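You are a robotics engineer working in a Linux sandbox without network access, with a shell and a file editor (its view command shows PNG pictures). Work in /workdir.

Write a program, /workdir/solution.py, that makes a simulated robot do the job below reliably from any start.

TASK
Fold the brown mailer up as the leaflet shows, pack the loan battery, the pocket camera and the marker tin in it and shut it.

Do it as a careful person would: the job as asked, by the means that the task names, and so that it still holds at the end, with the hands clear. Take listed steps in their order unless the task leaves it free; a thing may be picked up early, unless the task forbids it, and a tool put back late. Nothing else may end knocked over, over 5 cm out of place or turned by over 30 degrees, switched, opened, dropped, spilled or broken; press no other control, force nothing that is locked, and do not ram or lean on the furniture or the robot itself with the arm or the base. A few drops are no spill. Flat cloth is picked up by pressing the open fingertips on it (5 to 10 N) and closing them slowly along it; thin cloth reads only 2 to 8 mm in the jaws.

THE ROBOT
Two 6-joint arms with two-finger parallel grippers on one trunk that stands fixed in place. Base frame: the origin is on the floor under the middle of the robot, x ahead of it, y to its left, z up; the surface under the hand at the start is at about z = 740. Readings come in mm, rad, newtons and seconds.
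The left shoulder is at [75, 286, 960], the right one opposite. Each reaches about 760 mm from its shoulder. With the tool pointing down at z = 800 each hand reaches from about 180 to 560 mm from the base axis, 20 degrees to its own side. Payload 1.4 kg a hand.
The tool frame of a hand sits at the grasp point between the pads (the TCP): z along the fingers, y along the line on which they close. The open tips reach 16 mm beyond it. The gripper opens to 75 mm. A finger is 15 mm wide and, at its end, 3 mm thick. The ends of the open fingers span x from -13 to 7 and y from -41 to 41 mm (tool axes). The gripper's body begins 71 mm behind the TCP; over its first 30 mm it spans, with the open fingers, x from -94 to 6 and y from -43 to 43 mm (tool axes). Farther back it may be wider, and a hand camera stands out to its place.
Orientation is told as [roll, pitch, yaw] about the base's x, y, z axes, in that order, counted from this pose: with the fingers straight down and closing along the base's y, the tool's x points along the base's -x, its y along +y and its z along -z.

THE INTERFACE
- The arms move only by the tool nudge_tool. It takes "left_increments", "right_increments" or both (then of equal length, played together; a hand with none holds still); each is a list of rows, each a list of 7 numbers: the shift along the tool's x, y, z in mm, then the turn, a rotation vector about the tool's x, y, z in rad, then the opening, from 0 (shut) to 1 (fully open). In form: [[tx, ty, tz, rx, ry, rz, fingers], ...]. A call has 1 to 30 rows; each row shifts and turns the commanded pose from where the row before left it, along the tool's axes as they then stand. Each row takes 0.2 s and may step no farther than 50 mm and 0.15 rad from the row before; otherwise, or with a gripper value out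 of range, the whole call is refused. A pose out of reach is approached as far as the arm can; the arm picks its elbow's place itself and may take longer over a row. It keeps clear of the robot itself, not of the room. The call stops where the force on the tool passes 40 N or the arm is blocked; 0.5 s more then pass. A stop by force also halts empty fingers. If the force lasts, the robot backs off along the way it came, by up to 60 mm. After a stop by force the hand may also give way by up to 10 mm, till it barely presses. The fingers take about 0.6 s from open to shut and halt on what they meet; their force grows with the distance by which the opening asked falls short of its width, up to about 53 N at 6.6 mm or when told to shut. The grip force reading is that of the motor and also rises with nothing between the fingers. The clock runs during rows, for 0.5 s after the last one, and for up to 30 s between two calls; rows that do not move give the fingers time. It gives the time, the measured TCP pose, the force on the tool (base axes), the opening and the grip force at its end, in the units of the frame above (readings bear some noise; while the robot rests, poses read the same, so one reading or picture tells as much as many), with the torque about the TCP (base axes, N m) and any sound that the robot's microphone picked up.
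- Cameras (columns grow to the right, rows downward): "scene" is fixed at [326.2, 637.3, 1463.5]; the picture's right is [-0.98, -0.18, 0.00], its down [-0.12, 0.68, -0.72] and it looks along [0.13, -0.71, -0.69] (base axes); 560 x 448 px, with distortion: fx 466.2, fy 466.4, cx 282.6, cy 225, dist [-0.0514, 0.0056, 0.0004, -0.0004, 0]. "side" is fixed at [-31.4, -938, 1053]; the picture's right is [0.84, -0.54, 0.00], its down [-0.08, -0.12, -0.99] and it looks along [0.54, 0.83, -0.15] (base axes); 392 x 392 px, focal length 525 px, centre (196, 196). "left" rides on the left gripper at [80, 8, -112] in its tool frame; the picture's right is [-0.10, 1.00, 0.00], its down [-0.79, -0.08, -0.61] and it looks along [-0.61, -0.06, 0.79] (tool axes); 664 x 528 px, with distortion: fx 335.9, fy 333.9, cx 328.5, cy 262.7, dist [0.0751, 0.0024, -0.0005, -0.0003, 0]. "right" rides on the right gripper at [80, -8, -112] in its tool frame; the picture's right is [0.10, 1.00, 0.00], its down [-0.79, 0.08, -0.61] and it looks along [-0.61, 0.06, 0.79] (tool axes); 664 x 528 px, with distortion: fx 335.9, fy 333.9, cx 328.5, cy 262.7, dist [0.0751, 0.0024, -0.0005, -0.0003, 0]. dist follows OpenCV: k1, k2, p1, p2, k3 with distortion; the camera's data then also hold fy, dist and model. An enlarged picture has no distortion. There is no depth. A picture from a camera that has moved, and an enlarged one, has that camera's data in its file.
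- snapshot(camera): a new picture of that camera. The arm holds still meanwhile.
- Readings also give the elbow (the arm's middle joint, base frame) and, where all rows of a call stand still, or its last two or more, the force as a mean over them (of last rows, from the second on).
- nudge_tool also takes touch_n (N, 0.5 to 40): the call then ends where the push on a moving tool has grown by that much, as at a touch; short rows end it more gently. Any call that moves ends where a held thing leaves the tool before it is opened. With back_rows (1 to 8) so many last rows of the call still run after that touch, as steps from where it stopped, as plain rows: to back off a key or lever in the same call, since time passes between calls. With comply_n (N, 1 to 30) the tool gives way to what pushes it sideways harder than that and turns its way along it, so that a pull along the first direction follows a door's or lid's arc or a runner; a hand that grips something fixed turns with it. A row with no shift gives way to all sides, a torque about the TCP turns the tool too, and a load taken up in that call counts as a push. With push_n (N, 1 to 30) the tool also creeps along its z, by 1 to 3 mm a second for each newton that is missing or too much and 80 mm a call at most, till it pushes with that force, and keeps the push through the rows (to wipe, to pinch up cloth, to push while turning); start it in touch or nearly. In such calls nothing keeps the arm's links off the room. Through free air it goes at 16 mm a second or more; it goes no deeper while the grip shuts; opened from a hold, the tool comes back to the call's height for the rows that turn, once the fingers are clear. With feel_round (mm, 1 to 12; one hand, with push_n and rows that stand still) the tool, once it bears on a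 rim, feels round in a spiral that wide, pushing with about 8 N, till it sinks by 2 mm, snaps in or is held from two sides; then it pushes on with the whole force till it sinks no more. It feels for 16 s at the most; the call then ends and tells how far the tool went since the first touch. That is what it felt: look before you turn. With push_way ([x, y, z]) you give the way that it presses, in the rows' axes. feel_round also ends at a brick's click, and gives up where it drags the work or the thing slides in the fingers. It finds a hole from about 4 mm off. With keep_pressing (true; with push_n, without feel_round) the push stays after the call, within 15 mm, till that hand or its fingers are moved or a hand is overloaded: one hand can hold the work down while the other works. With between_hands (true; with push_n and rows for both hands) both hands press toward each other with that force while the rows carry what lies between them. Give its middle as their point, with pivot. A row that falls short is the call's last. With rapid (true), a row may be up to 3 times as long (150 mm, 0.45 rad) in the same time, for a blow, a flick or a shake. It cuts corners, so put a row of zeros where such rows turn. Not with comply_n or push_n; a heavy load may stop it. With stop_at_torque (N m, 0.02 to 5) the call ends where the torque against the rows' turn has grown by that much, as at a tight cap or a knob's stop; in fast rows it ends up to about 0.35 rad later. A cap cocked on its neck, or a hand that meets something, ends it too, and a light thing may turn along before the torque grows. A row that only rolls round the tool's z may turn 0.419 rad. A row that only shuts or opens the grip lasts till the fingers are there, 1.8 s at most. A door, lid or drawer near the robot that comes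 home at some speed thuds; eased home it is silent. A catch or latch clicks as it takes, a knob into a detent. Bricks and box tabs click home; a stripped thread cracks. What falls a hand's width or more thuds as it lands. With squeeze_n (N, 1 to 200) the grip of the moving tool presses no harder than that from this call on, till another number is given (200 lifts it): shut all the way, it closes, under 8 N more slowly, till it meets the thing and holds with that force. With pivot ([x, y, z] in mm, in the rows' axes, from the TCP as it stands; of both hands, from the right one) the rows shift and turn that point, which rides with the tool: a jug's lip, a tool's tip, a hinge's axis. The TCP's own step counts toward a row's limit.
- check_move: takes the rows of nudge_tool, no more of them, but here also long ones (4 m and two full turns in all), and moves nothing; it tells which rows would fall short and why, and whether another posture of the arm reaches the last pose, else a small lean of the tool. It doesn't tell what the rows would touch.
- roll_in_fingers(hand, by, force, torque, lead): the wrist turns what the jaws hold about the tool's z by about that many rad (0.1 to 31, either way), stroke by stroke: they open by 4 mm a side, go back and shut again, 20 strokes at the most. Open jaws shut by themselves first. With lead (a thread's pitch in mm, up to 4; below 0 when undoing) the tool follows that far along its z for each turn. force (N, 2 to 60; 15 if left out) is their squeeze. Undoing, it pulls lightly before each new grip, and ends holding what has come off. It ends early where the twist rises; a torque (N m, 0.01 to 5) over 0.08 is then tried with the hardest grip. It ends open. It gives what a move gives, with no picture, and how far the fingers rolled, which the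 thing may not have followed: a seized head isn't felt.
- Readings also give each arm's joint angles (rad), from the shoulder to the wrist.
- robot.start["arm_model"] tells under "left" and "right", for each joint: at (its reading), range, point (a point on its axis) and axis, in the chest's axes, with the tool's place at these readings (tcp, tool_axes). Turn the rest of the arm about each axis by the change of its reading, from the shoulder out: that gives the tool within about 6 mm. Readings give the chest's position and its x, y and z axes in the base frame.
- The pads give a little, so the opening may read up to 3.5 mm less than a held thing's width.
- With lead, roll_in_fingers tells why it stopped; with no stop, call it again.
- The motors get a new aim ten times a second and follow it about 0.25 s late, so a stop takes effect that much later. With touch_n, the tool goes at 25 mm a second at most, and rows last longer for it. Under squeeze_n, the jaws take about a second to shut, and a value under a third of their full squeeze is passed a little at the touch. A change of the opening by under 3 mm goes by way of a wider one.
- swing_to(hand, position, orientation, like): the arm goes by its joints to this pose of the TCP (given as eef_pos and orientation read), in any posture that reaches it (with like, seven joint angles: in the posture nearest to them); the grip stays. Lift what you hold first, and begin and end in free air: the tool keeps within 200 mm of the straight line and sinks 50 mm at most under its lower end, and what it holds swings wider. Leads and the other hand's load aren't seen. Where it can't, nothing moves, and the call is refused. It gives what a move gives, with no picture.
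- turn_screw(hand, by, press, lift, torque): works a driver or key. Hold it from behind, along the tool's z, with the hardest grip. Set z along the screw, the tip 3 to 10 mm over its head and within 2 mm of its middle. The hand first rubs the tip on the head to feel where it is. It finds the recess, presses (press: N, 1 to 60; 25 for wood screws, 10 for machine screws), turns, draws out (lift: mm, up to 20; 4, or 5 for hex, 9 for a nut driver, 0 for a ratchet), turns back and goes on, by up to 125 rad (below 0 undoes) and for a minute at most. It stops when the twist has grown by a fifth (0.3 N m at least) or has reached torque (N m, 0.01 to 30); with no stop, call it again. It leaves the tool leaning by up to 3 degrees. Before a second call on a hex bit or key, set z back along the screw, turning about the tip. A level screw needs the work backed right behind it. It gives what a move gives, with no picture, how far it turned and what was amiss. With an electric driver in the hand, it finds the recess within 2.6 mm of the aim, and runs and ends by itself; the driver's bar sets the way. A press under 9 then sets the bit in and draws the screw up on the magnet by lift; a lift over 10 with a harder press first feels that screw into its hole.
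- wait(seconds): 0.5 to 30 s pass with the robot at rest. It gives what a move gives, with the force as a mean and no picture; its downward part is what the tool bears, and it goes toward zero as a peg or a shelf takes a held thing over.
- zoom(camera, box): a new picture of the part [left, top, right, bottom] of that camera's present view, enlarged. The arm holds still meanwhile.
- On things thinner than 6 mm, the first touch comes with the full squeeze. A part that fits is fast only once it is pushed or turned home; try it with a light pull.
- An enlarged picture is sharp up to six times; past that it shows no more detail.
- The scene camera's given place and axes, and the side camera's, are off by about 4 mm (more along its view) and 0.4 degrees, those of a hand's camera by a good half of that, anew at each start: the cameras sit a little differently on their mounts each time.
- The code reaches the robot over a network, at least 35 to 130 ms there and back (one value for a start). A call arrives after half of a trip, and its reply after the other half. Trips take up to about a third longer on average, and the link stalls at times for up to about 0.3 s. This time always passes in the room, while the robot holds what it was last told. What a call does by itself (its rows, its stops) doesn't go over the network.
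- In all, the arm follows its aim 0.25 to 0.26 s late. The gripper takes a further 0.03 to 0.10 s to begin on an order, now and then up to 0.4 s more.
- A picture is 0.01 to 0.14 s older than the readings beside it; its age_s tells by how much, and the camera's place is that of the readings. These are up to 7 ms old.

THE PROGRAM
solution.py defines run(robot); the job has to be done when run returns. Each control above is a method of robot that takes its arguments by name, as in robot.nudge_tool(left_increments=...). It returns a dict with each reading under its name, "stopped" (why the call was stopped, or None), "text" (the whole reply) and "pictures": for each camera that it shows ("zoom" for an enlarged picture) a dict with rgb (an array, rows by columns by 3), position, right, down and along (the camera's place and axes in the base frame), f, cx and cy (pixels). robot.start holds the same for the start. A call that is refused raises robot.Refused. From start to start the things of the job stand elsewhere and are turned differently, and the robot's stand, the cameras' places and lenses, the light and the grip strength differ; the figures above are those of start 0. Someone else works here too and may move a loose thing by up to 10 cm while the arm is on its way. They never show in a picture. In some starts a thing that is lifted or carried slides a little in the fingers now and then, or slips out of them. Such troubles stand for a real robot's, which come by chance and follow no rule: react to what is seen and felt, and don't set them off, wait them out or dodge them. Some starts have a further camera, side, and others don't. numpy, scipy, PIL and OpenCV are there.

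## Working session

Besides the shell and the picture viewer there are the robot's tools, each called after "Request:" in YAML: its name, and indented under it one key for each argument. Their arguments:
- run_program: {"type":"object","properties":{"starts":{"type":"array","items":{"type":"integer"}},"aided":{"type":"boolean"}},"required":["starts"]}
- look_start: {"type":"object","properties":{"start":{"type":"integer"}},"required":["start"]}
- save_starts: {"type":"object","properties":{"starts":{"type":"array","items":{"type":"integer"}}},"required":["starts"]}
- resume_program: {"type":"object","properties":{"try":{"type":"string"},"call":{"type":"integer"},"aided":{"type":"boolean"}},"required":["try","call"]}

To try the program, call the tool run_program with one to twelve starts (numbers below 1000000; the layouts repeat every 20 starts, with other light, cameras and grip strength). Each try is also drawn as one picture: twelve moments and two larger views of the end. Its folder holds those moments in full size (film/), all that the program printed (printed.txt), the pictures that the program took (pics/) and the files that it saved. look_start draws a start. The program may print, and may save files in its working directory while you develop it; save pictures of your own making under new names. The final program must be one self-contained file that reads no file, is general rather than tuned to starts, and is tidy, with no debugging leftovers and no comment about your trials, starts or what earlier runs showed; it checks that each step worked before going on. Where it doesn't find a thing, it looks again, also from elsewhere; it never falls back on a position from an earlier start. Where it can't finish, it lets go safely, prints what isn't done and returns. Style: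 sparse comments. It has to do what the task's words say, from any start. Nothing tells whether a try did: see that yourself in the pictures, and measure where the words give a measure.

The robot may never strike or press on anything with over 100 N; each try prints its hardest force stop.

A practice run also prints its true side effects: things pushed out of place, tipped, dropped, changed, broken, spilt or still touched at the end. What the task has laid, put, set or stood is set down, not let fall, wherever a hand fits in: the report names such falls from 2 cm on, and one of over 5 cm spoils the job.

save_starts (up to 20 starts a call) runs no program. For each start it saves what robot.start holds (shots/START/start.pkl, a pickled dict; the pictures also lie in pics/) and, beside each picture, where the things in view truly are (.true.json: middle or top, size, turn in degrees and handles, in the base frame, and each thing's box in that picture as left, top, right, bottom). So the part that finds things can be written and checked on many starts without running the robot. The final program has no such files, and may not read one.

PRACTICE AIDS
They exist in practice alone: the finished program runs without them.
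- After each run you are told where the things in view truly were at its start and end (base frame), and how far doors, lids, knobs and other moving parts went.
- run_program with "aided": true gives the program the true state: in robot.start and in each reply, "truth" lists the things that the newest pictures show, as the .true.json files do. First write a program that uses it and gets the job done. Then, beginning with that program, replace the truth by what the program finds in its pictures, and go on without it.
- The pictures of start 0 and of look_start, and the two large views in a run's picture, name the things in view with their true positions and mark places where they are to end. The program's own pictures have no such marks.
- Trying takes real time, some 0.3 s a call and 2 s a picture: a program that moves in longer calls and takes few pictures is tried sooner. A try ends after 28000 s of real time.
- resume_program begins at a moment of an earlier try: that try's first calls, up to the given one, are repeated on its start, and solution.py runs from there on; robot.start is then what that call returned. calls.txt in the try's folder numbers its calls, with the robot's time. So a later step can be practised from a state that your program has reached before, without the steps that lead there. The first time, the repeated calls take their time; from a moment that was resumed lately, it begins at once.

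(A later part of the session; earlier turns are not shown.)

Request:
run_program:
  starts: [1]
  aided: true

```text
start 1: the program ran to its end; ended at 23 s after 30 calls; force stops 0; side effects: none; picture: runs/003_start1/film.png
truly, at the start (base frame, mm): brown mailer middle [422.0, -41.0, 741.0], turned -99.0 degrees; loan battery middle [448.0, 295.0, 753.0], turned 28.0 degrees; brown mailer inside top [426.0, -42.0, 742.0], turned -99.0 degrees; pocket camera middle [475.0, -259.0, 754.0], turned 62.0 degrees; marker tin middle [634.0, -215.0, 752.0], turned 43.0 degrees; brown mailer right front ear middle [330.0, -144.0, 741.0], turned to -0.0 degrees (shut 90.0, open 0.0); brown mailer right inner wall middle [395.0, -217.0, 741.0], turned to 0.0 degrees (shut 90.0, open 0.0); brown mailer right wall top middle [399.0, -189.0, 741.0], turned to -0.0 degrees (shut 90.0, open 0.0); brown mailer right outer wall middle [403.0, -162.0, 741.0], turned to -0.0 degrees (shut 90.0, open 0.0); brown mailer left front ear middle [365.0, 85.0, 741.0], turned to -0.0 degrees (shut 90.0, open 0.0); brown mailer right back ear middle [479.0, -166.0, 741.0], turned to 0.0 degrees (shut 90.0, open 0.0); brown mailer front wall middle [346.0, -29.0, 741.0], turned to 0.0 degrees (shut 90.0, open 0.0); brown mailer left outer wall middle [440.0, 80.0, 741.0], turned to -0.0 degrees (shut 90.0, open 0.0); brown mailer left wall top middle [445.0, 108.0, 741.0], turned to -0.0 degrees (shut 90.0, open 0.0); brown mailer left inner wall middle [449.0, 135.0, 741.0], turned to 0.0 degrees (shut 90.0, open 0.0); brown mailer back wall middle [498.0, -53.0, 741.0], turned to -0.0 degrees (shut 90.0, open 0.0)
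truly, at the end (base frame, mm): brown mailer middle [422.0, -41.0, 741.0], turned -99.0 degrees; loan battery middle [448.0, 295.0, 753.0], turned 28.0 degrees; brown mailer inside top [426.0, -42.0, 742.0], turned -99.0 degrees; pocket camera middle [475.0, -259.0, 754.0], turned 62.0 degrees; marker tin middle [634.0, -215.0, 752.0], turned 43.0 degrees; brown mailer left front ear middle [365.0, 85.0, 741.0], turned to -0.0 degrees (shut 90.0, open 0.0); brown mailer front wall middle [346.0, -29.0, 741.0], turned to 0.0 degrees (shut 90.0, open 0.0); brown mailer right front ear middle [330.0, -144.0, 741.0], turned to -0.0 degrees (shut 90.0, open 0.0); brown mailer right inner wall middle [395.0, -217.0, 741.0], turned to 0.0 degrees (shut 90.0, open 0.0); brown mailer right wall top middle [399.0, -189.0, 741.0], turned to -0.0 degrees (shut 90.0, open 0.0); brown mailer right outer wall middle [403.0, -162.0, 741.0], turned to -0.0 degrees (shut 90.0, open 0.0); brown mailer left outer wall middle [440.0, 80.0, 741.0], turned to -0.0 degrees (shut 90.0, open 0.0); brown mailer left wall top middle [445.0, 108.0, 741.0], turned to -0.0 degrees (shut 90.0, open 0.0); brown mailer right back ear middle [479.0, -166.0, 741.0], turned to 0.0 degrees (shut 90.0, open 0.0); brown mailer left inner wall middle [449.0, 135.0, 741.0], turned to 0.0 degrees (shut 90.0, open 0.0); brown mailer left back ear middle [514.0, 62.0, 741.0], turned to 0.0 degrees (shut 90.0, open 0.0)
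truly, parts that move: brown mailer right front ear turns from 90 (shut) to 0 (open) degrees: -0 at the start, -0 to -0 on the way, -0 at the end; brown mailer right inner wall turns from 90 (shut) to 0 (open) degrees: 0 at the start, 0 to 0 on the way, 0 at the end; brown mailer right wall top turns from 90 (shut) to 0 (open) degrees: -0 at the start, -0 to -0 on the way, -0 at the end; brown mailer right outer wall turns from 90 (shut) to 0 (open) degrees: -0 at the start, -0 to -0 on the way, -0 at the end; brown mailer left front ear turns from 90 (shut) to 0 (open) degrees: -0 at the start, -0 to -0 on the way, -0 at the end; brown mailer right back ear turns from 90 (shut) to 0 (open) degrees: 0 at the start, 0 to 0 on the way, 0 at the end; brown mailer front wall turns from 90 (shut) to 0 (open) degrees: 0 at the start, 0 to 0 on the way, 0 at the end; brown mailer left outer wall turns from 90 (shut) to 0 (open) degrees: -0 at the start, -0 to -0 on the way, -0 at the end
int angles', 'right_elbow', "left joints allow a turn about the tool's z of", 'chest position', 'chest axes', 'truth', 'pictures']
z+20 3.3 [267.3, 52.7, 971.0] [-0.007, 0.002, -0.004] [1.2, -1.8, 1.1] 75.1 None [] 4.1
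z+20 4.1 [267.2, 52.5, 951.6] [-0.009, 0.0, -0.002] [0.1, -1.2, -0.2] 75.1 None [] 5.2
z+20 4.9 [267.0, 51.6, 933.3] [-0.012, -0.005, -0.003] [0.4, -0.8, 0.8] 75.1 None [] 6.3
z-2 5.7 [267.2, 52.1, 933.2] [-0.012, -0.003, -0.002] [0.1, 0.5, 0.1] 75.1 None [] 7.4
z-2 6.5 [267.0, 53.2, 934.0] [-0.011, -0.002, -0.002] [-0.7, 1.4, 0.4] 75.1 None [] 9.0
z-2 7.3 [267.2, 52.8, 936.0] [-0.011, -0.002, -0.002] [-0.2, 0.2, 0.4] 75.1 None [] 9.9
z-2 8.1 [267.0, 52.6, 937.1] [-0.009, -0.002, -0.002] [-0.1, 0.8, -0.5] 75.1 None [] 10.7
z-2 9.0 [267.0, 52.6, 938.7] [-0.009, 0.0, -0.002] [0.3, -0.3, -0.9] 75.1 None [] 11.7
z-2 9.8 [266.7, 52.9, 939.7] [-0.007, 0.002, -0.002] [0.5, -0.2, -0.2] 75.1 None [] 12.7
x-2 10.6 [268.7, 52.2, 942.4] [-0.012, -0.004, -0.002] [-0.8, 0.7, 0.0] 75.1 None [] 13.7
x-2 11.4 [271.3, 52.0, 942.6] [-0.012, -0.005, 0.0] [-0.6, 0.5, -0.7] 75.1 None [] 14.4
x-2 12.2 [272.4, 52.6, 942.0] [-0.011, -0.004, 0.0] [-0.1, -0.2, -0.2] 75.1 None [] 15.8
x-2 13.0 [274.3, 52.3, 943.2] [-0.011, -0.004, 0.0] [-0.4, 1.2, -0.3] 75.1 None [] 16.9
x-2 13.8 [275.9, 52.6, 941.9] [-0.011, -0.002, -0.002] [-0.3, 0.3, -0.2] 75.1 None [] 17.6
x-2 14.6 [277.9, 52.7, 942.2] [-0.011, -0.002, -0.002] [-3.0, 1.2, -0.4] 75.1 None [] 18.4
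x+2 15.4 [277.7, 51.7, 942.6] [-0.012, -0.004, -0.003] [1.7, -0.4, 0.2] 75.1 None [] 19.1
x+2 16.2 [275.3, 52.7, 940.8] [-0.005, 0.002, -0.006] [1.2, 0.6, -0.5] 75.1 None [] 20.1
x+2 17.1 [274.3, 52.9, 940.6] [-0.005, 0.002, -0.004] [0.3, -1.2, -0.1] 75.1 None [] 21.0
x+2 17.9 [272.0, 53.3, 940.4] [-0.005, 0.004, -0.004] [1.3, -1.1, 0.5] 75.1 None [] 22.8
x+2 18.7 [269.9, 53.2, 940.4] [-0.005, 0.004, -0.004] [0.2, -0.8, 0.3] 75.1 None [] 23.7
x+2 19.6 [268.5, 53.0, 940.8] [-0.004, 0.004, -0.004] [1.6, -1.7, 0.8] 75.1 None [] 24.8
wait 21.1 [268.3, 53.4, 940.6] [-0.003, 0.005, -0.004] [0.7, -0.6, -0.4] 75.1 None [] 26.2
left hand would fall short: row 1 (row 1: joint 4 at its end (1 is at the shoulder); short by 450.0 mm and 0.0 rad; no clear posture reaches the last pose from here)
taken ['stopped', 'text', 'taken', 'truth', 'pictures'] 28.608492851257324
close 22.6 [268.0, 53.3, 941.2] [-0.005, 0.003, -0.004] [-0.3, 0.2, -0.2] 0.0 None [] 30.0
/workdir/runs/003_start1 ['.link', 'solution.py', 'printed.txt', 'pics'] True 2
```

```bash
cd /workdir; head -30 runs/003_start1/printed.txt | cut -c1-400; ls runs/003_start1/pics runs/003_start1/film; python3 -c "import mujoco; print(mujoco.__version__)"
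```

```text
s 0.0 [267.8, 52.8, 990.0] [-0.009, 0.0, -0.002] [-0.6, 0.0, -0.4] 75.1 None ['scene', 'right', 'left', 'side'] 0.0
zero 0.8 [267.8, 52.8, 990.0] [-0.009, 0.0, -0.002] [0.2, -0.4, 0.0] 75.1 None [] 1.2
zero 1.7 [267.8, 52.8, 990.0] [-0.009, 0.0, -0.002] [-0.3, 0.3, -1.1] 75.1 None [] 2.1
zero 2.5 [267.8, 52.8, 990.0] [-0.009, 0.0, -0.002] [0.2, 0.2, 0.1] 75.1 None [] 3.1
time: 2.5
left_eef_pos: [267.8, 52.8, 990.0]
left_orientation: [-0.009, 0.0, -0.002]
left_contact_force: [0.2, 0.2, 0.1]
left_mean force: [-0.03, 0.09, -0.02]
left_moment: [0.01, 0.02, 0.02]
left_grip_width: 75.1
left_finger_force: 0.1
left_joint angles: [0.773, 0.307, 0.0, 1.429, 1.398, 1.566, 0.771]
left_elbow: [131.8, 231.0, 1214.5]
right_eef_pos: [339.6, -200.7, 971.2]
right_orientation: [0.003, 0.004, 0.0]
right_contact_force: [-0.6, -0.6, 0.6]
right_mean force: [-0.14, 0.09, -0.02]
right_moment: [-0.03, 0.0, 0.05]
right_grip_width: 74.7
right_finger_force: 0.1
right_joint angles: [0.295, 0.257, 0.0, 1.571, 1.318, 1.567, 0.295]
right_elbow: [143.4, -275.2, 1214.8]
left joints allow a turn about the tool's z of: [2.967, -1.222]
chest position: [0.0, -0.1, 960.0]
chest axes: [[1.0, 0.0, 0.0], [0.0, 1.0, 0.0], [0.0, 0.0, 1.0]]
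['stopped', 'text', 'time', 'left_eef_pos', 'left_orientation', 'left_contact_force', 'left_mean force', 'left_moment', 'left_grip_width', 'left_finger_force', 'left_joint angles', 'left_elbow', 'right_eef_pos', 'right_orientation', 'right_contact_force', 'right_mean force', 'right_moment', 'right_grip_width', 'right_finger_force', 'right_joint angles', 'right_elbow', "left joints allow a turn abo
z+20 3.3 [267.3, 52.7, 971.0] [-0.007, 0.002, -0.004] [1.2, -1.8, 1.1] 75.1 None [] 4.1
z+20 4.1 [267.2, 52.5, 951.6] [-0.009, 0.0, -0.002] [0.1, -1.2, -0.2] 75.1 None [] 5.2
z+20 4.9 [267.0, 51.6, 933.3] [-0.012, -0.005, -0.003] [0.4, -0.8, 0.8] 75.1 None [] 6.3
runs/003_start1/film:
00_0s.png
01_0s.png
02_6s.png
03_6s.png
04_11s.png
05_11s.png
06_17s.png
07_17s.png
08_23s.png
09_23s.png
10_23s.png
11_23s.png

runs/003_start1/pics:
000_left.json
000_left.png
000_right.json
000_right.png
000_scene.json
000_scene.png
000_side.json
000_side.png
030_left.json
030_left.png
033_left.json
033_left.png
034_side.json
034_side.png
3.10.0
```

View /workdir/runs/003_start1/film.png

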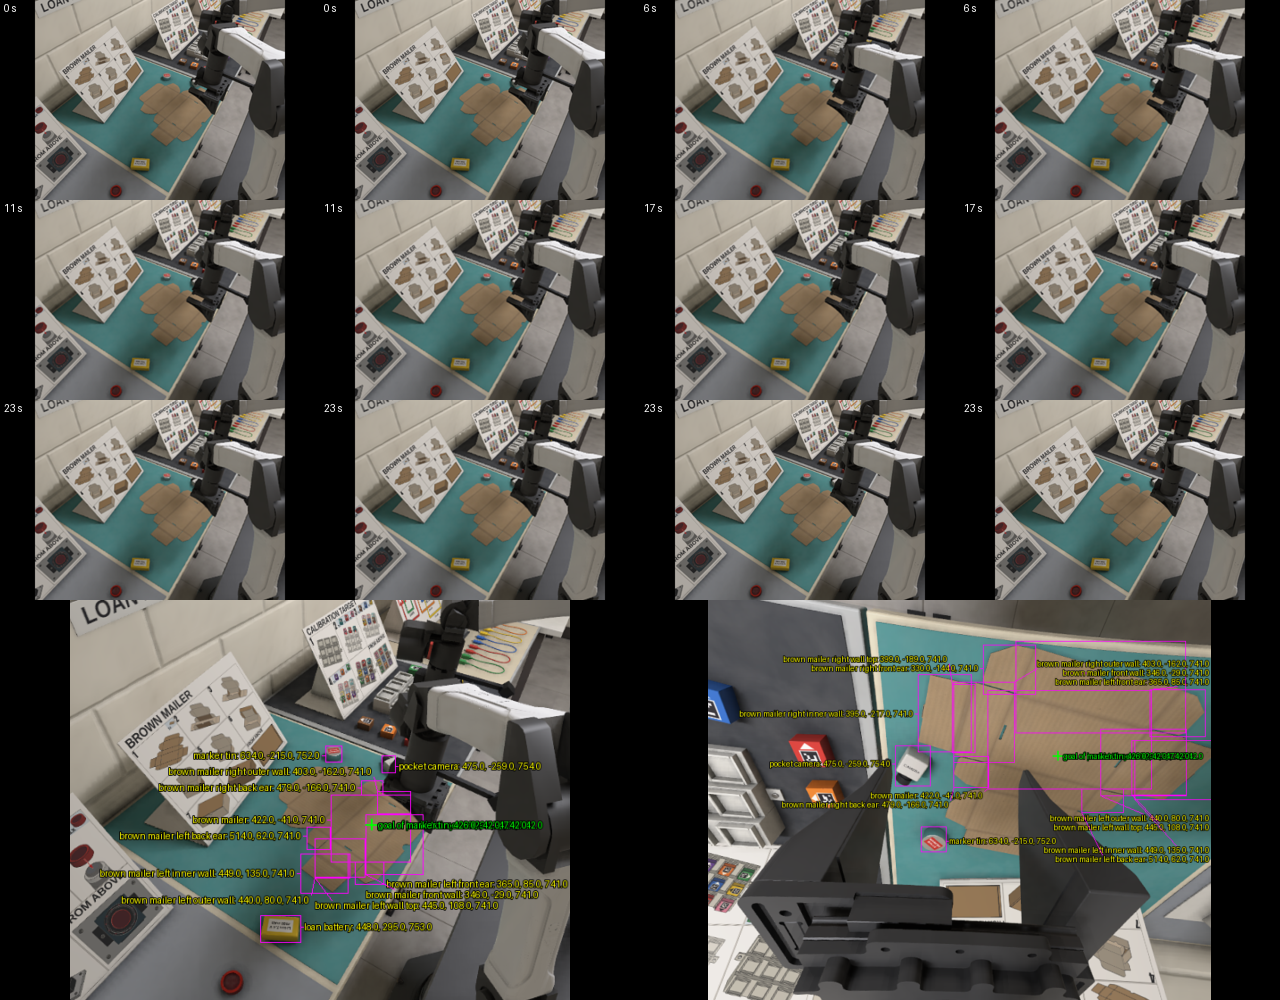

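```bash
cd /workdir; cat > dev/kin0.py <<'E'
import numpy as np, pickle
from scipy.spatial.transform import Rotation as Rot
def fk(m,q):
    T=np.eye(4)
    for i in range(7):
        if i==2: continue
        a=np.array(m['axis'][i]);p=np.array(m['point'][i]);R=Rot.from_rotvec(a/np.linalg.norm(a)*(q[i]-m['at'][i])).as_matrix()
        E=np.eye(4);E[:3,:3]=R;E[:3,3]=p-R@p;T=T@E
    M=np.eye(4);M[:3,:3]=np.array(m['tool_axes']).T;M[:3,3]=m['tcp']
    return T@M
if __name__=='__main__':
  np.set_printoptions(precision=4,suppress=True,linewidth=150)
  for s in (0,1,2,3,5):
    st=pickle.load(open(f'shots/{s}/start.pkl','rb'))
    for h in ('left','right'):
        m=st['arm_model'][h]
        q0=[0,0,0,np.pi/2,np.pi/2,np.pi/2,0]
        T=np.eye(4); pts=[]
        for i in range(7):
            if i==2: continue
            a=np.array(m['axis'][i]);p=np.array(m['point'][i])
            pts.append(np.r_[T[:3,:3]@p+T[:3,3],T[:3,:3]@a])
            R=Rot.from_rotvec(a/np.linalg.norm(a)*(q0[i]-m['at'][i])).as_matrix()
            E=np.eye(4);E[:3,:3]=R;E[:3,3]=p-R@p;T=T@E
        if s<1: print(np.array(pts))
        print(s,h,fk(m,q0)[:3].ravel())
        p=st['pictures'][h]; Tt=fk(m,m['at']); R=Tt[:3,:3]
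        print('    cam',(p['position']-st[h+'_eef_pos'])@R,p['right']@R,p['along']@R,p['f'],p['cx'],p['cy'],p['dist'])
E
python3 dev/kin0.py
```

```text
[[ 60.     300.     -40.9      0.       0.      -1.    ]
 [ 80.0211 299.9272   0.      -0.       1.       0.    ]
 [ 79.9789 299.9551 263.9647  -0.       1.      -0.    ]
 [325.0058 300.0006 323.9553  -0.       1.      -0.    ]
 [364.4745 299.9783 249.9323   1.      -0.0001  -0.0002]
 [325.0071 300.0325 214.646    0.0001  -0.0001   1.    ]]
0 left [ -1.      -0.      -0.0001 280.9914  -0.       1.       0.0001 300.05     0.0001   0.0001  -1.      83.6372]
    cam [  79.6072    6.8319 -110.8551] [-0.0982  0.9951 -0.0003] [-0.6094 -0.0599  0.7907] 335.9 328.5 262.7 [ 0.0751  0.0024 -0.0005 -0.0003  0.    ]
[[  60.     -300.      -40.9       0.        0.        1.    ]
 [  80.0472 -299.9589    0.       -0.0001    1.        0.    ]
 [  80.     -299.9544  263.9643   -0.0001    1.       -0.    ]
 [ 324.9552 -299.9839  323.9971   -0.0001    1.       -0.    ]
 [ 364.4716 -299.9846  249.9724   -1.       -0.0001   -0.0002]
 [ 325.038  -300.0009  214.6866    0.0002   -0.       -1.    ]]
0 right [  -1.       -0.0001    0.0002  281.0924   -0.0001    1.       -0.     -299.9468   -0.0002   -0.       -1.       83.7178]
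    cam [  80.6893   -6.6609 -112.0187] [ 0.0966  0.9952 -0.0004] [-0.6095  0.0595  0.7906] 335.9 328.5 262.7 [ 0.0751  0.0024 -0.0005 -0.0003  0.    ]
1 left [ -1.      -0.0001   0.     281.0019  -0.0001   1.      -0.0001 299.936    0.      -0.0001  -1.      83.6971]
    cam [  79.1432    7.5331 -111.132 ] [-0.0971  0.9953  0.    ] [-0.6083 -0.0593  0.7915] 335.9 328.5 262.7 [ 0.0751  0.0024 -0.0005 -0.0003  0.    ]
1 right [  -1.       -0.        0.0001  281.0341   -0.        1.       -0.     -300.0268   -0.0001   -0.       -1.       83.7321]
    cam [  80.8624   -7.658  -112.0936] [ 0.0977  0.9952 -0.0004] [-0.6083  0.0601  0.7915] 335.9 328.5 262.7 [ 0.0751  0.0024 -0.0005 -0.0003  0.    ]
2 left [ -1.      -0.0001  -0.0001 281.0605  -0.0001   1.      -0.     300.0041   0.      -0.      -1.      83.6215]
    cam [  79.1071    8.3468 -110.9769] [-0.0991  0.9951 -0.001 ] [-0.6102 -0.06    0.7899] 335.9 328.5 262.7 [ 0.0751  0.0024 -0.0005 -0.0003  0.    ]
2 right [  -1.       -0.       -0.0002  280.9767   -0.        1.       -0.     -300.0258    0.0002   -0.       -1.       83.7002]
    cam [  79.0647   -8.9898 -112.1619] [ 0.0959  0.9953 -0.0009] [-0.6102  0.0595  0.79  ] 335.9 328.5 262.7 [ 0.0751  0.0024 -0.0005 -0.0003  0.    ]
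3 left [ -1.      -0.0001   0.     281.0027  -0.0001   1.       0.0001 300.0286  -0.       0.      -1.      83.6708]
    cam [  80.3985    7.4821 -110.7365] [-0.0971  0.9952  0.0002] [-0.6088 -0.0595  0.7911] 335.9 328.5 262.7 [ 0.0751  0.0024 -0.0005 -0.0003  0.    ]
3 right [  -1.       -0.       -0.      281.0449   -0.        1.       -0.0001 -300.0368    0.       -0.0001   -1.       83.6777]
    cam [  78.8248   -6.3556 -111.8666] [0.0976 0.9952 0.0004] [-0.6089  0.0594  0.7911] 335.9 328.5 262.7 [ 0.0751  0.0024 -0.0005 -0.0003  0.    ]
5 left [ -1.      -0.0001   0.0001 281.0683  -0.0001   1.       0.     300.0552  -0.0001   0.      -1.      83.6701]
    cam [  79.1344    7.474  -110.9578] [-0.0962  0.9954  0.0003] [-0.6087 -0.059   0.7911] 335.9 328.5 262.7 [ 0.0751  0.0024 -0.0005 -0.0003  0.    ]
5 right [  -1.        0.0001    0.0002  281.0695    0.0001    1.        0.     -299.9971   -0.0001    0.       -1.       83.7366]
    cam [  80.6821   -7.5153 -112.2239] [0.0989 0.9951 0.    ] [-0.6087  0.0604  0.7911] 335.9 328.5 262.7 [ 0.0751  0.0024 -0.0005 -0.0003  0.    ]
```

```bash
cd /workdir; cat > dev/a_kin.py <<'E'
import numpy as np
import cv2
from scipy.optimize import least_squares
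from scipy.spatial.transform import Rotation

HANDS = ('left', 'right')
SIDE = {'left': 1, 'right': -1}
TABLE = 740.0
UP = np.array([0.0, 0.0, 1.0])
DOWN_AXES = np.diag([-1.0, 1.0, -1.0])
JOINT_LOW = np.array([-2.583, -1.535, 0.035, -1.535, 0.035, -2.059])
JOINT_HIGH = np.array([3.019, 2.059, 3.054, 1.535, 3.106, 2.059])


# ---------------------------------------------------------------- geometry

def vec(*a):
    return np.array(a, float)


def unit(v):
    v = np.asarray(v, float)
    return v / np.linalg.norm(v)


def rot(v):
    return cv2.Rodrigues(np.asarray(v, float).reshape(3))[0]


def rotvec(R):
    return Rotation.from_matrix(R).as_rotvec()


def pose(R=None, p=None):
    T = np.eye(4)
    if R is not None:
        T[:3, :3] = R
    if p is not None:
        T[:3, 3] = p
    return T


def inv(T):
    return pose(T[:3, :3].T, -T[:3, :3].T @ T[:3, 3])


def apply(T, p):
    return np.asarray(p, float) @ T[:3, :3].T + T[:3, 3]


def about(point, turn):
    R = rot(turn)
    return pose(R, point - R @ np.asarray(point, float))


def shifted(T, d):
    return pose(T[:3, :3], T[:3, 3] + d)


def planar(x, y, yaw, z=TABLE):
    return pose(rot([0, 0, yaw]), [x, y, z])


def yaw_of(T):
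    return float(np.arctan2(T[1, 0], T[0, 0]))


def wrap(a):
    return (a + np.pi) % (2 * np.pi) - np.pi


def blend(A, B, t):
    return pose(A[:3, :3] @ rot(t * rotvec(A[:3, :3].T @ B[:3, :3])), A[:3, 3] + t * (B[:3, 3] - A[:3, 3]))


def gap(A, B):
    return np.linalg.norm(A[:3, 3] - B[:3, 3]), np.linalg.norm(rotvec(A[:3, :3].T @ B[:3, :3]))


# ---------------------------------------------------------------- arm kinematics

def chain(hand, q):
    """Frames of the six joints and of the tool."""
    s = SIDE[hand]
    steps = (([60, 300 * s, 960], [0, 0, -s * q[0]]), ([20, 0, 0], [0, q[1], 0]),
             ([0, 0, 264], [0, q[2] - np.pi / 2, 0]), ([245, 0, 60], [0, q[3] - np.pi / 2, 0]),
             ([0, 0, -74], [s * (q[4] - np.pi / 2), 0, 0]), ([0, 0, 0], [0, 0, s * q[5]]))
    T, frames = np.eye(4), []
    for offset, turn in steps:
        T = T @ pose(rot(turn), offset)
        frames.append(T)
    return frames + [T @ pose(DOWN_AXES, [-44, 0, -166.3])]


def forward(hand, q):
    return chain(hand, q)[-1]


def inverse(hand, T):
    """Joint angles for a tool pose, and their least distance from a limit (below 0: out of reach)."""
    s = SIDE[hand]
    w = apply(T, [-44, 0, -166.3]) - [60, 300 * s, 960]
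    heading = np.arctan2(w[1], w[0])
    R = rot([0, 0, -heading]) @ T[:3, :3] @ DOWN_AXES
    side = -np.arcsin(np.clip(R[1, 2], -1, 1))
    pitch = np.arctan2(R[0, 2], R[2, 2])
    roll = np.arctan2(R[1, 0], R[1, 1])
    r, h = np.hypot(w[0], w[1]) - 20 + 74 * np.sin(pitch), w[2] + 74 * np.cos(pitch)
    a, b, d = 264.0, np.hypot(245, 60), np.hypot(r, h)
    bend = np.arccos(np.clip((d * d - a * a - b * b) / (2 * a * b), -1, 1))
    q1 = np.arctan2(r, h) - np.arctan2(b * np.sin(bend), a + b * np.cos(bend))
    q2 = bend + np.arctan2(60, 245)
    q = vec(-s * heading, q1, q2, wrap(pitch - q1 - q2 + np.pi), np.pi / 2 + s * side, s * roll)
    return q, min((q - JOINT_LOW).min(), (JOINT_HIGH - q).min(), (a + b - 4 - d) / 100)


def joints_of(reply, hand):
    return np.delete(np.array(reply[hand + '_joint angles'], float), 2)


def reading_of(reply, hand):
    return pose(Rotation.from_euler('xyz', reply[hand + '_orientation']).as_matrix() @ DOWN_AXES,
                reply[hand + '_eef_pos'])
E
cat > dev/t1.py <<'E'
from a_kin import *
import pickle
np.set_printoptions(precision=4,suppress=True,linewidth=150)
for s in range(3):
    st=pickle.load(open(f'../shots/{s}/start.pkl','rb'))
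    for h in HANDS:
        q=joints_of(st,h);print(gap(forward(h,q),reading_of(st,h)), inverse(h,reading_of(st,h))[0]-q)
rng=np.random.default_rng(0)
import kin0
e=0
for i in range(200):
    for h in HANDS:
        q=rng.uniform([-1,0,.5,-1,.5,-2],[1,1.2,2,1.4,2.5,2]); T=forward(h,q)
        T2=kin0.fk(st['arm_model'][h],np.insert(q,2,0)); T2[2,3]+=960
        e=max(e,gap(T,T2)[0]); d=abs(inverse(h,T)[0]-q).max()
        if d>1e-6: print('ik',q,inverse(h,T))
print(e)
E
cd dev; python3 t1.py | head -20
```

```text
(np.float64(0.16154907155708084), np.float64(0.0021966718831885187)) [-0.0007  0.0005 -0.0001  0.0004 -0.0004  0.0013]
(np.float64(0.229588153118945), np.float64(0.0013756279006634576)) [ 0.0005  0.0011 -0.0019  0.0016 -0.0001 -0.0006]
(np.float64(0.4734797139292442), np.float64(0.0021204433754533685)) [ 0.0003  0.0003  0.0006  0.0004 -0.0017  0.0003]
(np.float64(0.4272856510724637), np.float64(0.0024837822434104085)) [-0.001  -0.0003 -0.0007 -0.0004 -0.0002  0.001 ]
(np.float64(0.35920747000145836), np.float64(0.0019153265404169212)) [ 0.0003  0.0011  0.0001  0.0005  0.0004 -0.0007]
(np.float64(0.13998088107214968), np.float64(0.0012113853041662538)) [ 0.      0.0007 -0.0003  0.0002 -0.0001  0.001 ]
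0.24082557566404797
```

```bash
cd /workdir; cat > dev/rig0.py <<'E'
from a_kin import *
import pickle, time
np.set_printoptions(precision=1,suppress=True,linewidth=170)
def aim(z, x):
    z=unit(z); x=unit(np.asarray(x,float)-z*np.dot(x,z)); return np.column_stack([x,np.cross(z,x),z])
class Rig0:
    def __init__(s, robot):
        s.robot=robot; s.last=robot.start; s.log=[]
        s.cmd={h:reading_of(s.last,h) for h in HANDS}
        s.grip={h:min(1,s.last[h+'_grip_width']/74.7) for h in HANDS}
    def rd(s,h): return reading_of(s.last,h)
    def play(s, paths, **kw):
        n=max(len(p) for p in paths.values())
        for k in range(0,n,30):
            args={}
            for h,p in paths.items():
                p=(list(p)+[p[-1]]*(n-len(p)))[k:k+30]; rows=[]
                for T,g in p:
                    D=inv(s.cmd[h])@T; rows.append([float(v) for v in (*D[:3,3],*rotvec(D[:3,:3]),g)]); s.cmd[h]=T; s.grip[h]=g
                args[h+'_increments']=rows
            s.last=r=s.robot.nudge_tool(**args,**kw)
            if r['stopped']:
                print('STOP',r['stopped'])
                for h in paths: s.cmd[h]=s.rd(h)
                return r
        return r
    def line(s,h,T,g=None,step=30,turn=.12,A=None):
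        A=s.cmd[h] if A is None else A; d,a=gap(A,T); n=max(1,int(np.ceil(max(d/step,a/turn))))
        return [(blend(A,T,(i+1)/n),s.grip[h] if g is None else g) for i in range(n)]
    def jline(s,h,T,g=None):
        qa,qb=inverse(h,s.cmd[h])[0],inverse(h,T)[0]
        n=1
        while True:
            P=[forward(h,qa+(qb-qa)*i/n) for i in range(n+1)]
            if all(gap(a,b)[0]<35 and gap(a,b)[1]<.14 for a,b in zip(P,P[1:])): break
            n+=1
        return [(p,s.grip[h] if g is None else g) for p in P[1:]]
    def go(s,h,T,g=None,**kw): return s.play({h:s.line(h,T,g,**kw)})
    def jgo(s,h,T,g=None): return s.play({h:s.jline(h,T,g)})
    def snap(s,cam,box=None,tag=''):
        r=s.robot.snapshot(camera=cam) if box is None else s.robot.zoom(camera=cam,box=[float(b) for b in box])
        p=r['pictures'][cam if box is None else 'zoom']
        s.log.append(dict(cam=cam,pic=p,tag=tag,reply={k:v for k,v in s.last.items() if k not in('pictures','text')},cmd=dict(s.cmd),truth=r.get('truth')))
        return p
    def zoom_at(s,cam,P,half,tag=''):
        c=s.robot.start['pictures'][cam] if not hasattr(s,'cams') else s.cams[cam]
        d=np.asarray(P)-c['position']; z=d@c['along']; u=d@c['right']/z*c['f']+c['cx']; v=d@c['down']/z*c['f']+c['cy']; r=half/z*c['f']
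        H,W=c['rgb'].shape[:2]
        u=np.clip(u,r,W-r); v=np.clip(v,r,H-r)
        return s.snap(cam,[u-r,v-r,u+r,v+r],tag)
    def save(s): pickle.dump(s.log,open('log.pkl','wb'))
E
cat > dev/e1.py <<'E'
from rig0 import *
def run(robot):
    R=Rig0(robot); rng=np.random.default_rng(1)
    m=[t for t in robot.start['truth'] if t['name']=='brown mailer'][0]; c=np.array(m['centre'])
    park={h:pose(DOWN_AXES,[300,330*SIDE[h],980]) for h in HANDS}
    R.play({h:R.jline(h,park[h]) for h in HANDS})
    for h in HANDS:
        k=0
        while k<14:
            tilt=rng.normal(0,.35,2); yaw=rng.uniform(-2.2,2.2)
            Rm=rot([*tilt,0])@rot([0,0,yaw])@DOWN_AXES
            look=Rm@unit([-.35,0,1])
            cam=c+[*rng.normal(0,25,2),0]-look*rng.uniform(200,330)
            T=pose(Rm,cam-Rm@[80,0,-112])
            if inverse(h,T)[1]<.1 or T[2,3]<800 or look[2]>-.7 or T[0,3]>480 or cam[2]<900 or cam[0]<220 or cam[0]>520 or apply(T,[-94,0,-100])[0]>540: continue
            if min(p[2,3] for p,_ in R.jline(h,T))<790: continue
            R.jgo(h,T,k%2); R.play({h:[(T,k%2)]}); R.snap(h); k+=1
        R.jgo(h,park[h],1)
    side=robot.start['pictures']['side']
    h='right'; P=vec(400,-200,860); v=unit((P-side['position'])*[1,1,0]); print(side['position'])
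    for x in (np.cross(v,UP),-np.cross(v,UP),v,-v):
        T=pose(aim(-UP,x),P)
        print(inverse(h,T))
        if inverse(h,T)[1]<0.02: continue
        R.jgo(h,T,1)
        for g in (1,0):
            R.play({h:[(T,g)]*4}); R.zoom_at('side',apply(T,[-10,0,-50]),125); R.zoom_at('side',apply(T,[0,0,-15]),50)
    R.save()
E
cat > solution.py <<'E'
import sys; sys.path.insert(0,'/workdir/dev')
from e1 import run
E
```

```text
(no output)
```

Request:
run_program:
  starts: [1,16]
  aided: true

```text
start 1: the program ran to its end; ended at 132 s after 101 calls; force stops 0; side effects: none; picture: runs/004_start1/film.png
truly, at the start (base frame, mm): brown mailer middle [422.0, -41.0, 741.0], turned -99.0 degrees; loan battery middle [448.0, 295.0, 753.0], turned 28.0 degrees; brown mailer inside top [426.0, -42.0, 742.0], turned -99.0 degrees; pocket camera middle [475.0, -259.0, 754.0], turned 62.0 degrees; marker tin middle [634.0, -215.0, 752.0], turned 43.0 degrees; brown mailer right front ear middle [330.0, -144.0, 741.0], turned to -0.0 degrees (shut 90.0, open 0.0); brown mailer right inner wall middle [395.0, -217.0, 741.0], turned to 0.0 degrees (shut 90.0, open 0.0); brown mailer right wall top middle [399.0, -189.0, 741.0], turned to -0.0 degrees (shut 90.0, open 0.0); brown mailer right outer wall middle [403.0, -162.0, 741.0], turned to -0.0 degrees (shut 90.0, open 0.0); brown mailer left front ear middle [365.0, 85.0, 741.0], turned to -0.0 degrees (shut 90.0, open 0.0); brown mailer right back ear middle [479.0, -166.0, 741.0], turned to 0.0 degrees (shut 90.0, open 0.0); brown mailer front wall middle [346.0, -29.0, 741.0], turned to 0.0 degrees (shut 90.0, open 0.0); brown mailer left outer wall middle [440.0, 80.0, 741.0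], turned to -0.0 degrees (shut 90.0, open 0.0); brown mailer left wall top middle [445.0, 108.0, 741.0], turned to -0.0 degrees (shut 90.0, open 0.0); brown mailer left inner wall middle [449.0, 135.0, 741.0], turned to 0.0 degrees (shut 90.0, open 0.0); brown mailer back wall middle [498.0, -53.0, 741.0], turned to -0.0 degrees (shut 90.0, open 0.0)
truly, at the end (base frame, mm): brown mailer middle [422.0, -41.0, 741.0], turned -99.0 degrees; loan battery middle [448.0, 295.0, 753.0], turned 28.0 degrees; brown mailer inside top [426.0, -42.0, 742.0], turned -99.0 degrees; pocket camera middle [475.0, -259.0, 754.0], turned 62.0 degrees; marker tin middle [634.0, -215.0, 752.0], turned 43.0 degrees; brown mailer right wall top middle [399.0, -189.0, 741.0], turned to -0.0 degrees (shut 90.0, open 0.0); brown mailer right inner wall middle [395.0, -217.0, 741.0], turned to 0.0 degrees (shut 90.0, open 0.0); brown mailer right outer wall middle [403.0, -162.0, 741.0], turned to -0.0 degrees (shut 90.0, open 0.0); brown mailer right back ear middle [479.0, -166.0, 741.0], turned to 0.0 degrees (shut 90.0, open 0.0); brown mailer right front ear middle [330.0, -144.0, 741.0], turned to -0.0 degrees (shut 90.0, open 0.0); brown mailer right lid wing middle [558.0, -170.0, 741.0], turned to 0.0 degrees (shut 90.0, open 0.0); brown mailer back wall middle [498.0, -53.0, 741.0], turned to -0.0 degrees (shut 90.0, open 0.0); brown mailer front wall middle [346.0, -29.0, 741.0], turned to 0.0 degrees (shut 90.0, open 0.0); marker block middle [464.0, -395.0, 752.0], turned 96.0 degrees; brown mailer lid middle [573.0, -64.0, 741.0], turned to -0.0 degrees (shut 90.0, open 0.0); marker block middle [544.0, -395.0, 752.0], turned -174.0 degrees
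truly, parts that move: brown mailer right front ear turns from 90 (shut) to 0 (open) degrees: -0 at the start, -0 to -0 on the way, -0 at the end; brown mailer right inner wall turns from 90 (shut) to 0 (open) degrees: 0 at the start, 0 to 0 on the way, 0 at the end; brown mailer right wall top turns from 90 (shut) to 0 (open) degrees: -0 at the start, -0 to -0 on the way, -0 at the end; brown mailer right outer wall turns from 90 (shut) to 0 (open) degrees: -0 at the start, -0 to -0 on the way, -0 at the end; brown mailer left front ear turns from 90 (shut) to 0 (open) degrees: -0 at the start, -0 to -0 on the way, -0 at the end; brown mailer right back ear turns from 90 (shut) to 0 (open) degrees: 0 at the start, 0 to 0 on the way, 0 at the end; brown mailer front wall turns from 90 (shut) to 0 (open) degrees: 0 at the start, 0 to 0 on the way, 0 at the end; brown mailer left outer wall turns from 90 (shut) to 0 (open) degrees: -0 at the start, -0 to -0 on the way, -0 at the end
[ 106.8 -691.1 1086.8]
(array([ 0.4,  0.3,  2. ,  0.9,  1.6, -2.2]), np.float64(-0.15911011639450567))
(array([0.2, 0.5, 1.7, 1. , 1.6, 0.7]), np.float64(0.567385061348374))
(array([0.2, 0.3, 2. , 0.9, 1.6, 2.3]), np.float64(-0.24357850731650643))
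(array([ 0.4,  0.5,  1.6,  1. ,  1.6, -0.7]), np.float64(0.5629783999162645))

start 16: the program ran to its end; ended at 150 s after 108 calls; force stops 0; side effects: none; picture: runs/004_start16/film.png
truly, at the start (base frame, mm): brown mailer middle [290.0, 19.0, 741.0], turned -74.0 degrees; loan battery middle [528.0, 292.0, 753.0], turned -151.0 degrees; brown mailer inside top [294.0, 20.0, 742.0], turned -74.0 degrees; pocket camera middle [490.0, -225.0, 754.0], turned 49.0 degrees; marker tin middle [259.0, -168.0, 752.0], turned 147.0 degrees; brown mailer left back ear middle [331.0, 151.0, 741.0], turned to 0.0 degrees (shut 90.0, open 0.0); brown mailer back wall middle [365.0, 40.0, 741.0], turned to -0.0 degrees (shut 90.0, open 0.0); brown mailer left outer wall middle [257.0, 137.0, 741.0], turned to 0.0 degrees (shut 90.0, open 0.0); brown mailer left wall top middle [249.0, 164.0, 741.0], turned to 0.0 degrees (shut 90.0, open 0.0); brown mailer left lid wing middle [410.0, 164.0, 741.0], turned to 0.0 degrees (shut 90.0, open 0.0); brown mailer lid middle [437.0, 61.0, 741.0], turned to 0.0 degrees (shut 90.0, open 0.0); brown mailer left inner wall middle [242.0, 190.0, 741.0], turned to 0.0 degrees (shut 90.0, open 0.0); brown mailer left front ear middle [186.0, 110.0, 741.0], turned to -0.0 degrees (shut 90.0, open 0.0); brown mailer right wall top middle [331.0, -125.0, 741.0], turned to -0.0 degrees (shut 90.0, open 0.0); brown mailer right outer wall middle [324.0, -98.0, 741.0], turned to -0.0 degrees (shut 90.0, open 0.0); brown mailer right inner wall middle [339.0, -152.0, 741.0], turned to -0.0 degrees (shut 90.0, open 0.0)
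truly, at the end (base frame, mm): brown mailer middle [290.0, 19.0, 741.0], turned -74.0 degrees; loan battery middle [528.0, 292.0, 753.0], turned -151.0 degrees; brown mailer inside top [294.0, 20.0, 742.0], turned -74.0 degrees; pocket camera middle [490.0, -225.0, 754.0], turned 49.0 degrees; marker tin middle [259.0, -168.0, 752.0], turned 147.0 degrees; brown mailer right inner wall middle [339.0, -152.0, 741.0], turned to -0.0 degrees (shut 90.0, open 0.0); brown mailer right wall top middle [331.0, -125.0, 741.0], turned to -0.0 degrees (shut 90.0, open 0.0); brown mailer right back ear middle [394.0, -71.0, 741.0], turned to 0.0 degrees (shut 90.0, open 0.0); brown mailer right outer wall middle [324.0, -98.0, 741.0], turned to -0.0 degrees (shut 90.0, open 0.0); brown mailer right lid wing middle [468.0, -41.0, 741.0], turned to 0.0 degrees (shut 90.0, open 0.0); brown mailer right front ear middle [249.0, -112.0, 741.0], turned to -0.0 degrees (shut 90.0, open 0.0); marker block middle [444.0, -395.0, 752.0], turned -174.0 degrees; marker block middle [364.0, -395.0, 752.0], turned 96.0 degrees; marker block middle [524.0, -395.0, 752.0], turned -85.0 degrees; new filter middle [364.0, 425.0, 747.0], turned -90.0 degrees; brown mailer back wall middle [365.0, 40.0, 741.0], turned to -0.0 degrees (shut 90.0, open 0.0)
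truly, parts that move: brown mailer left back ear turns from 90 (shut) to 0 (open) degrees: 0 at the start, 0 to 0 on the way, 0 at the end; brown mailer back wall turns from 90 (shut) to 0 (open) degrees: -0 at the start, -0 to -0 on the way, -0 at the end; brown mailer left outer wall turns from 90 (shut) to 0 (open) degrees: 0 at the start, 0 to 0 on the way, 0 at the end; brown mailer left wall top turns from 90 (shut) to 0 (open) degrees: 0 at the start, 0 to 0 on the way, 0 at the end; brown mailer left lid wing turns from 90 (shut) to 0 (open) degrees: 0 at the start, 0 to 0 on the way, 0 at the end; brown mailer lid turns from 90 (shut) to 0 (open) degrees: 0 at the start, 0 to 0 on the way, 0 at the end; brown mailer left inner wall turns from 90 (shut) to 0 (open) degrees: 0 at the start, 0 to 0 on the way, 0 at the end; brown mailer left front ear turns from 90 (shut) to 0 (open) degrees: -0 at the start, -0 to -0 on the way, -0 at the end
[ 610.7 -725.6 1134.8]
(array([0.3, 0.3, 2. , 0.9, 1.6, 3. ]), np.float64(-0.9739172043856725))
(array([ 0.3,  0.6,  1.6,  1. ,  1.6, -0.1]), np.float64(0.5414048000336062))
(array([0.2, 0.4, 1.8, 0.9, 1.6, 1.4]), np.float64(0.6114379023337218))
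(array([ 0.4,  0.4,  1.8,  0.9,  1.6, -1.5]), np.float64(0.5174154755679157))
```

```bash
cd /workdir; ls -l --time-style=full-iso runs/004_start*/{solution.py,log.pkl,film.png}; cat > dev/mont.py <<'E'
import sys,pickle,cv2,numpy as np
def mont(ims,cols,w,path,labels=None):
    out=[]
    for i,im in enumerate(ims):
        h=int(w*.8); s=min(w/im.shape[1],h/im.shape[0]); r=cv2.resize(im,None,fx=s,fy=s,interpolation=cv2.INTER_AREA if s<1 else cv2.INTER_CUBIC)
        o=np.zeros((h,w,3),'u1'); o[:r.shape[0],:r.shape[1]]=r[:h,:w]
        cv2.putText(o,str(labels[i] if labels else i),(4,16),0,.5,(255,0,0),2); out.append(o)
    while len(out)%cols: out.append(np.zeros_like(out[0]))
    cv2.imwrite(path,np.vstack([np.hstack(out[i:i+cols]) for i in range(0,len(out),cols)])[:,:,::-1])
if __name__=='__main__':
    import glob
    d=glob.glob(f'/workdir/runs/{sys.argv[1]}*')[0]
    L=pickle.load(open(d+'/log.pkl','rb')); idx=eval(sys.argv[2]) if len(sys.argv)>2 else range(len(L))
    idx=[i for i in idx if i<len(L)]
    cols=int(sys.argv[3]) if len(sys.argv)>3 else 4
    mont([L[i]['pic']['rgb'] for i in idx],cols,(int(sys.argv[4]) if len(sys.argv)>4 else 1400)//cols,'/workdir/pics/m.png',[f"{i} {L[i]['tag']}" for i in idx]); print(len(L))
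E
python3 dev/mont.py 004_start16 "range(28,40)" 4 1800
```

```text
-rw-r--r-- 1 agent agent  1391689 1970-01-01 00:00:00.000000000 +0000 runs/004_start1/film.png
-rw-r--r-- 1 agent agent 33407808 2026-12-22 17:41:43.996010590 +0000 runs/004_start1/log.pkl
-rw-r--r-- 1 agent agent       65 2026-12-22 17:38:52.292384785 +0000 runs/004_start1/solution.py
-rw-r--r-- 1 agent agent  1336550 1970-01-01 00:00:00.000000000 +0000 runs/004_start16/film.png
-rw-r--r-- 1 agent agent 35271236 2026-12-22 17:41:50.940010843 +0000 runs/004_start16/log.pkl
-rw-r--r-- 1 agent agent       65 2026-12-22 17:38:51.370414160 +0000 runs/004_start16/solution.py
40
```

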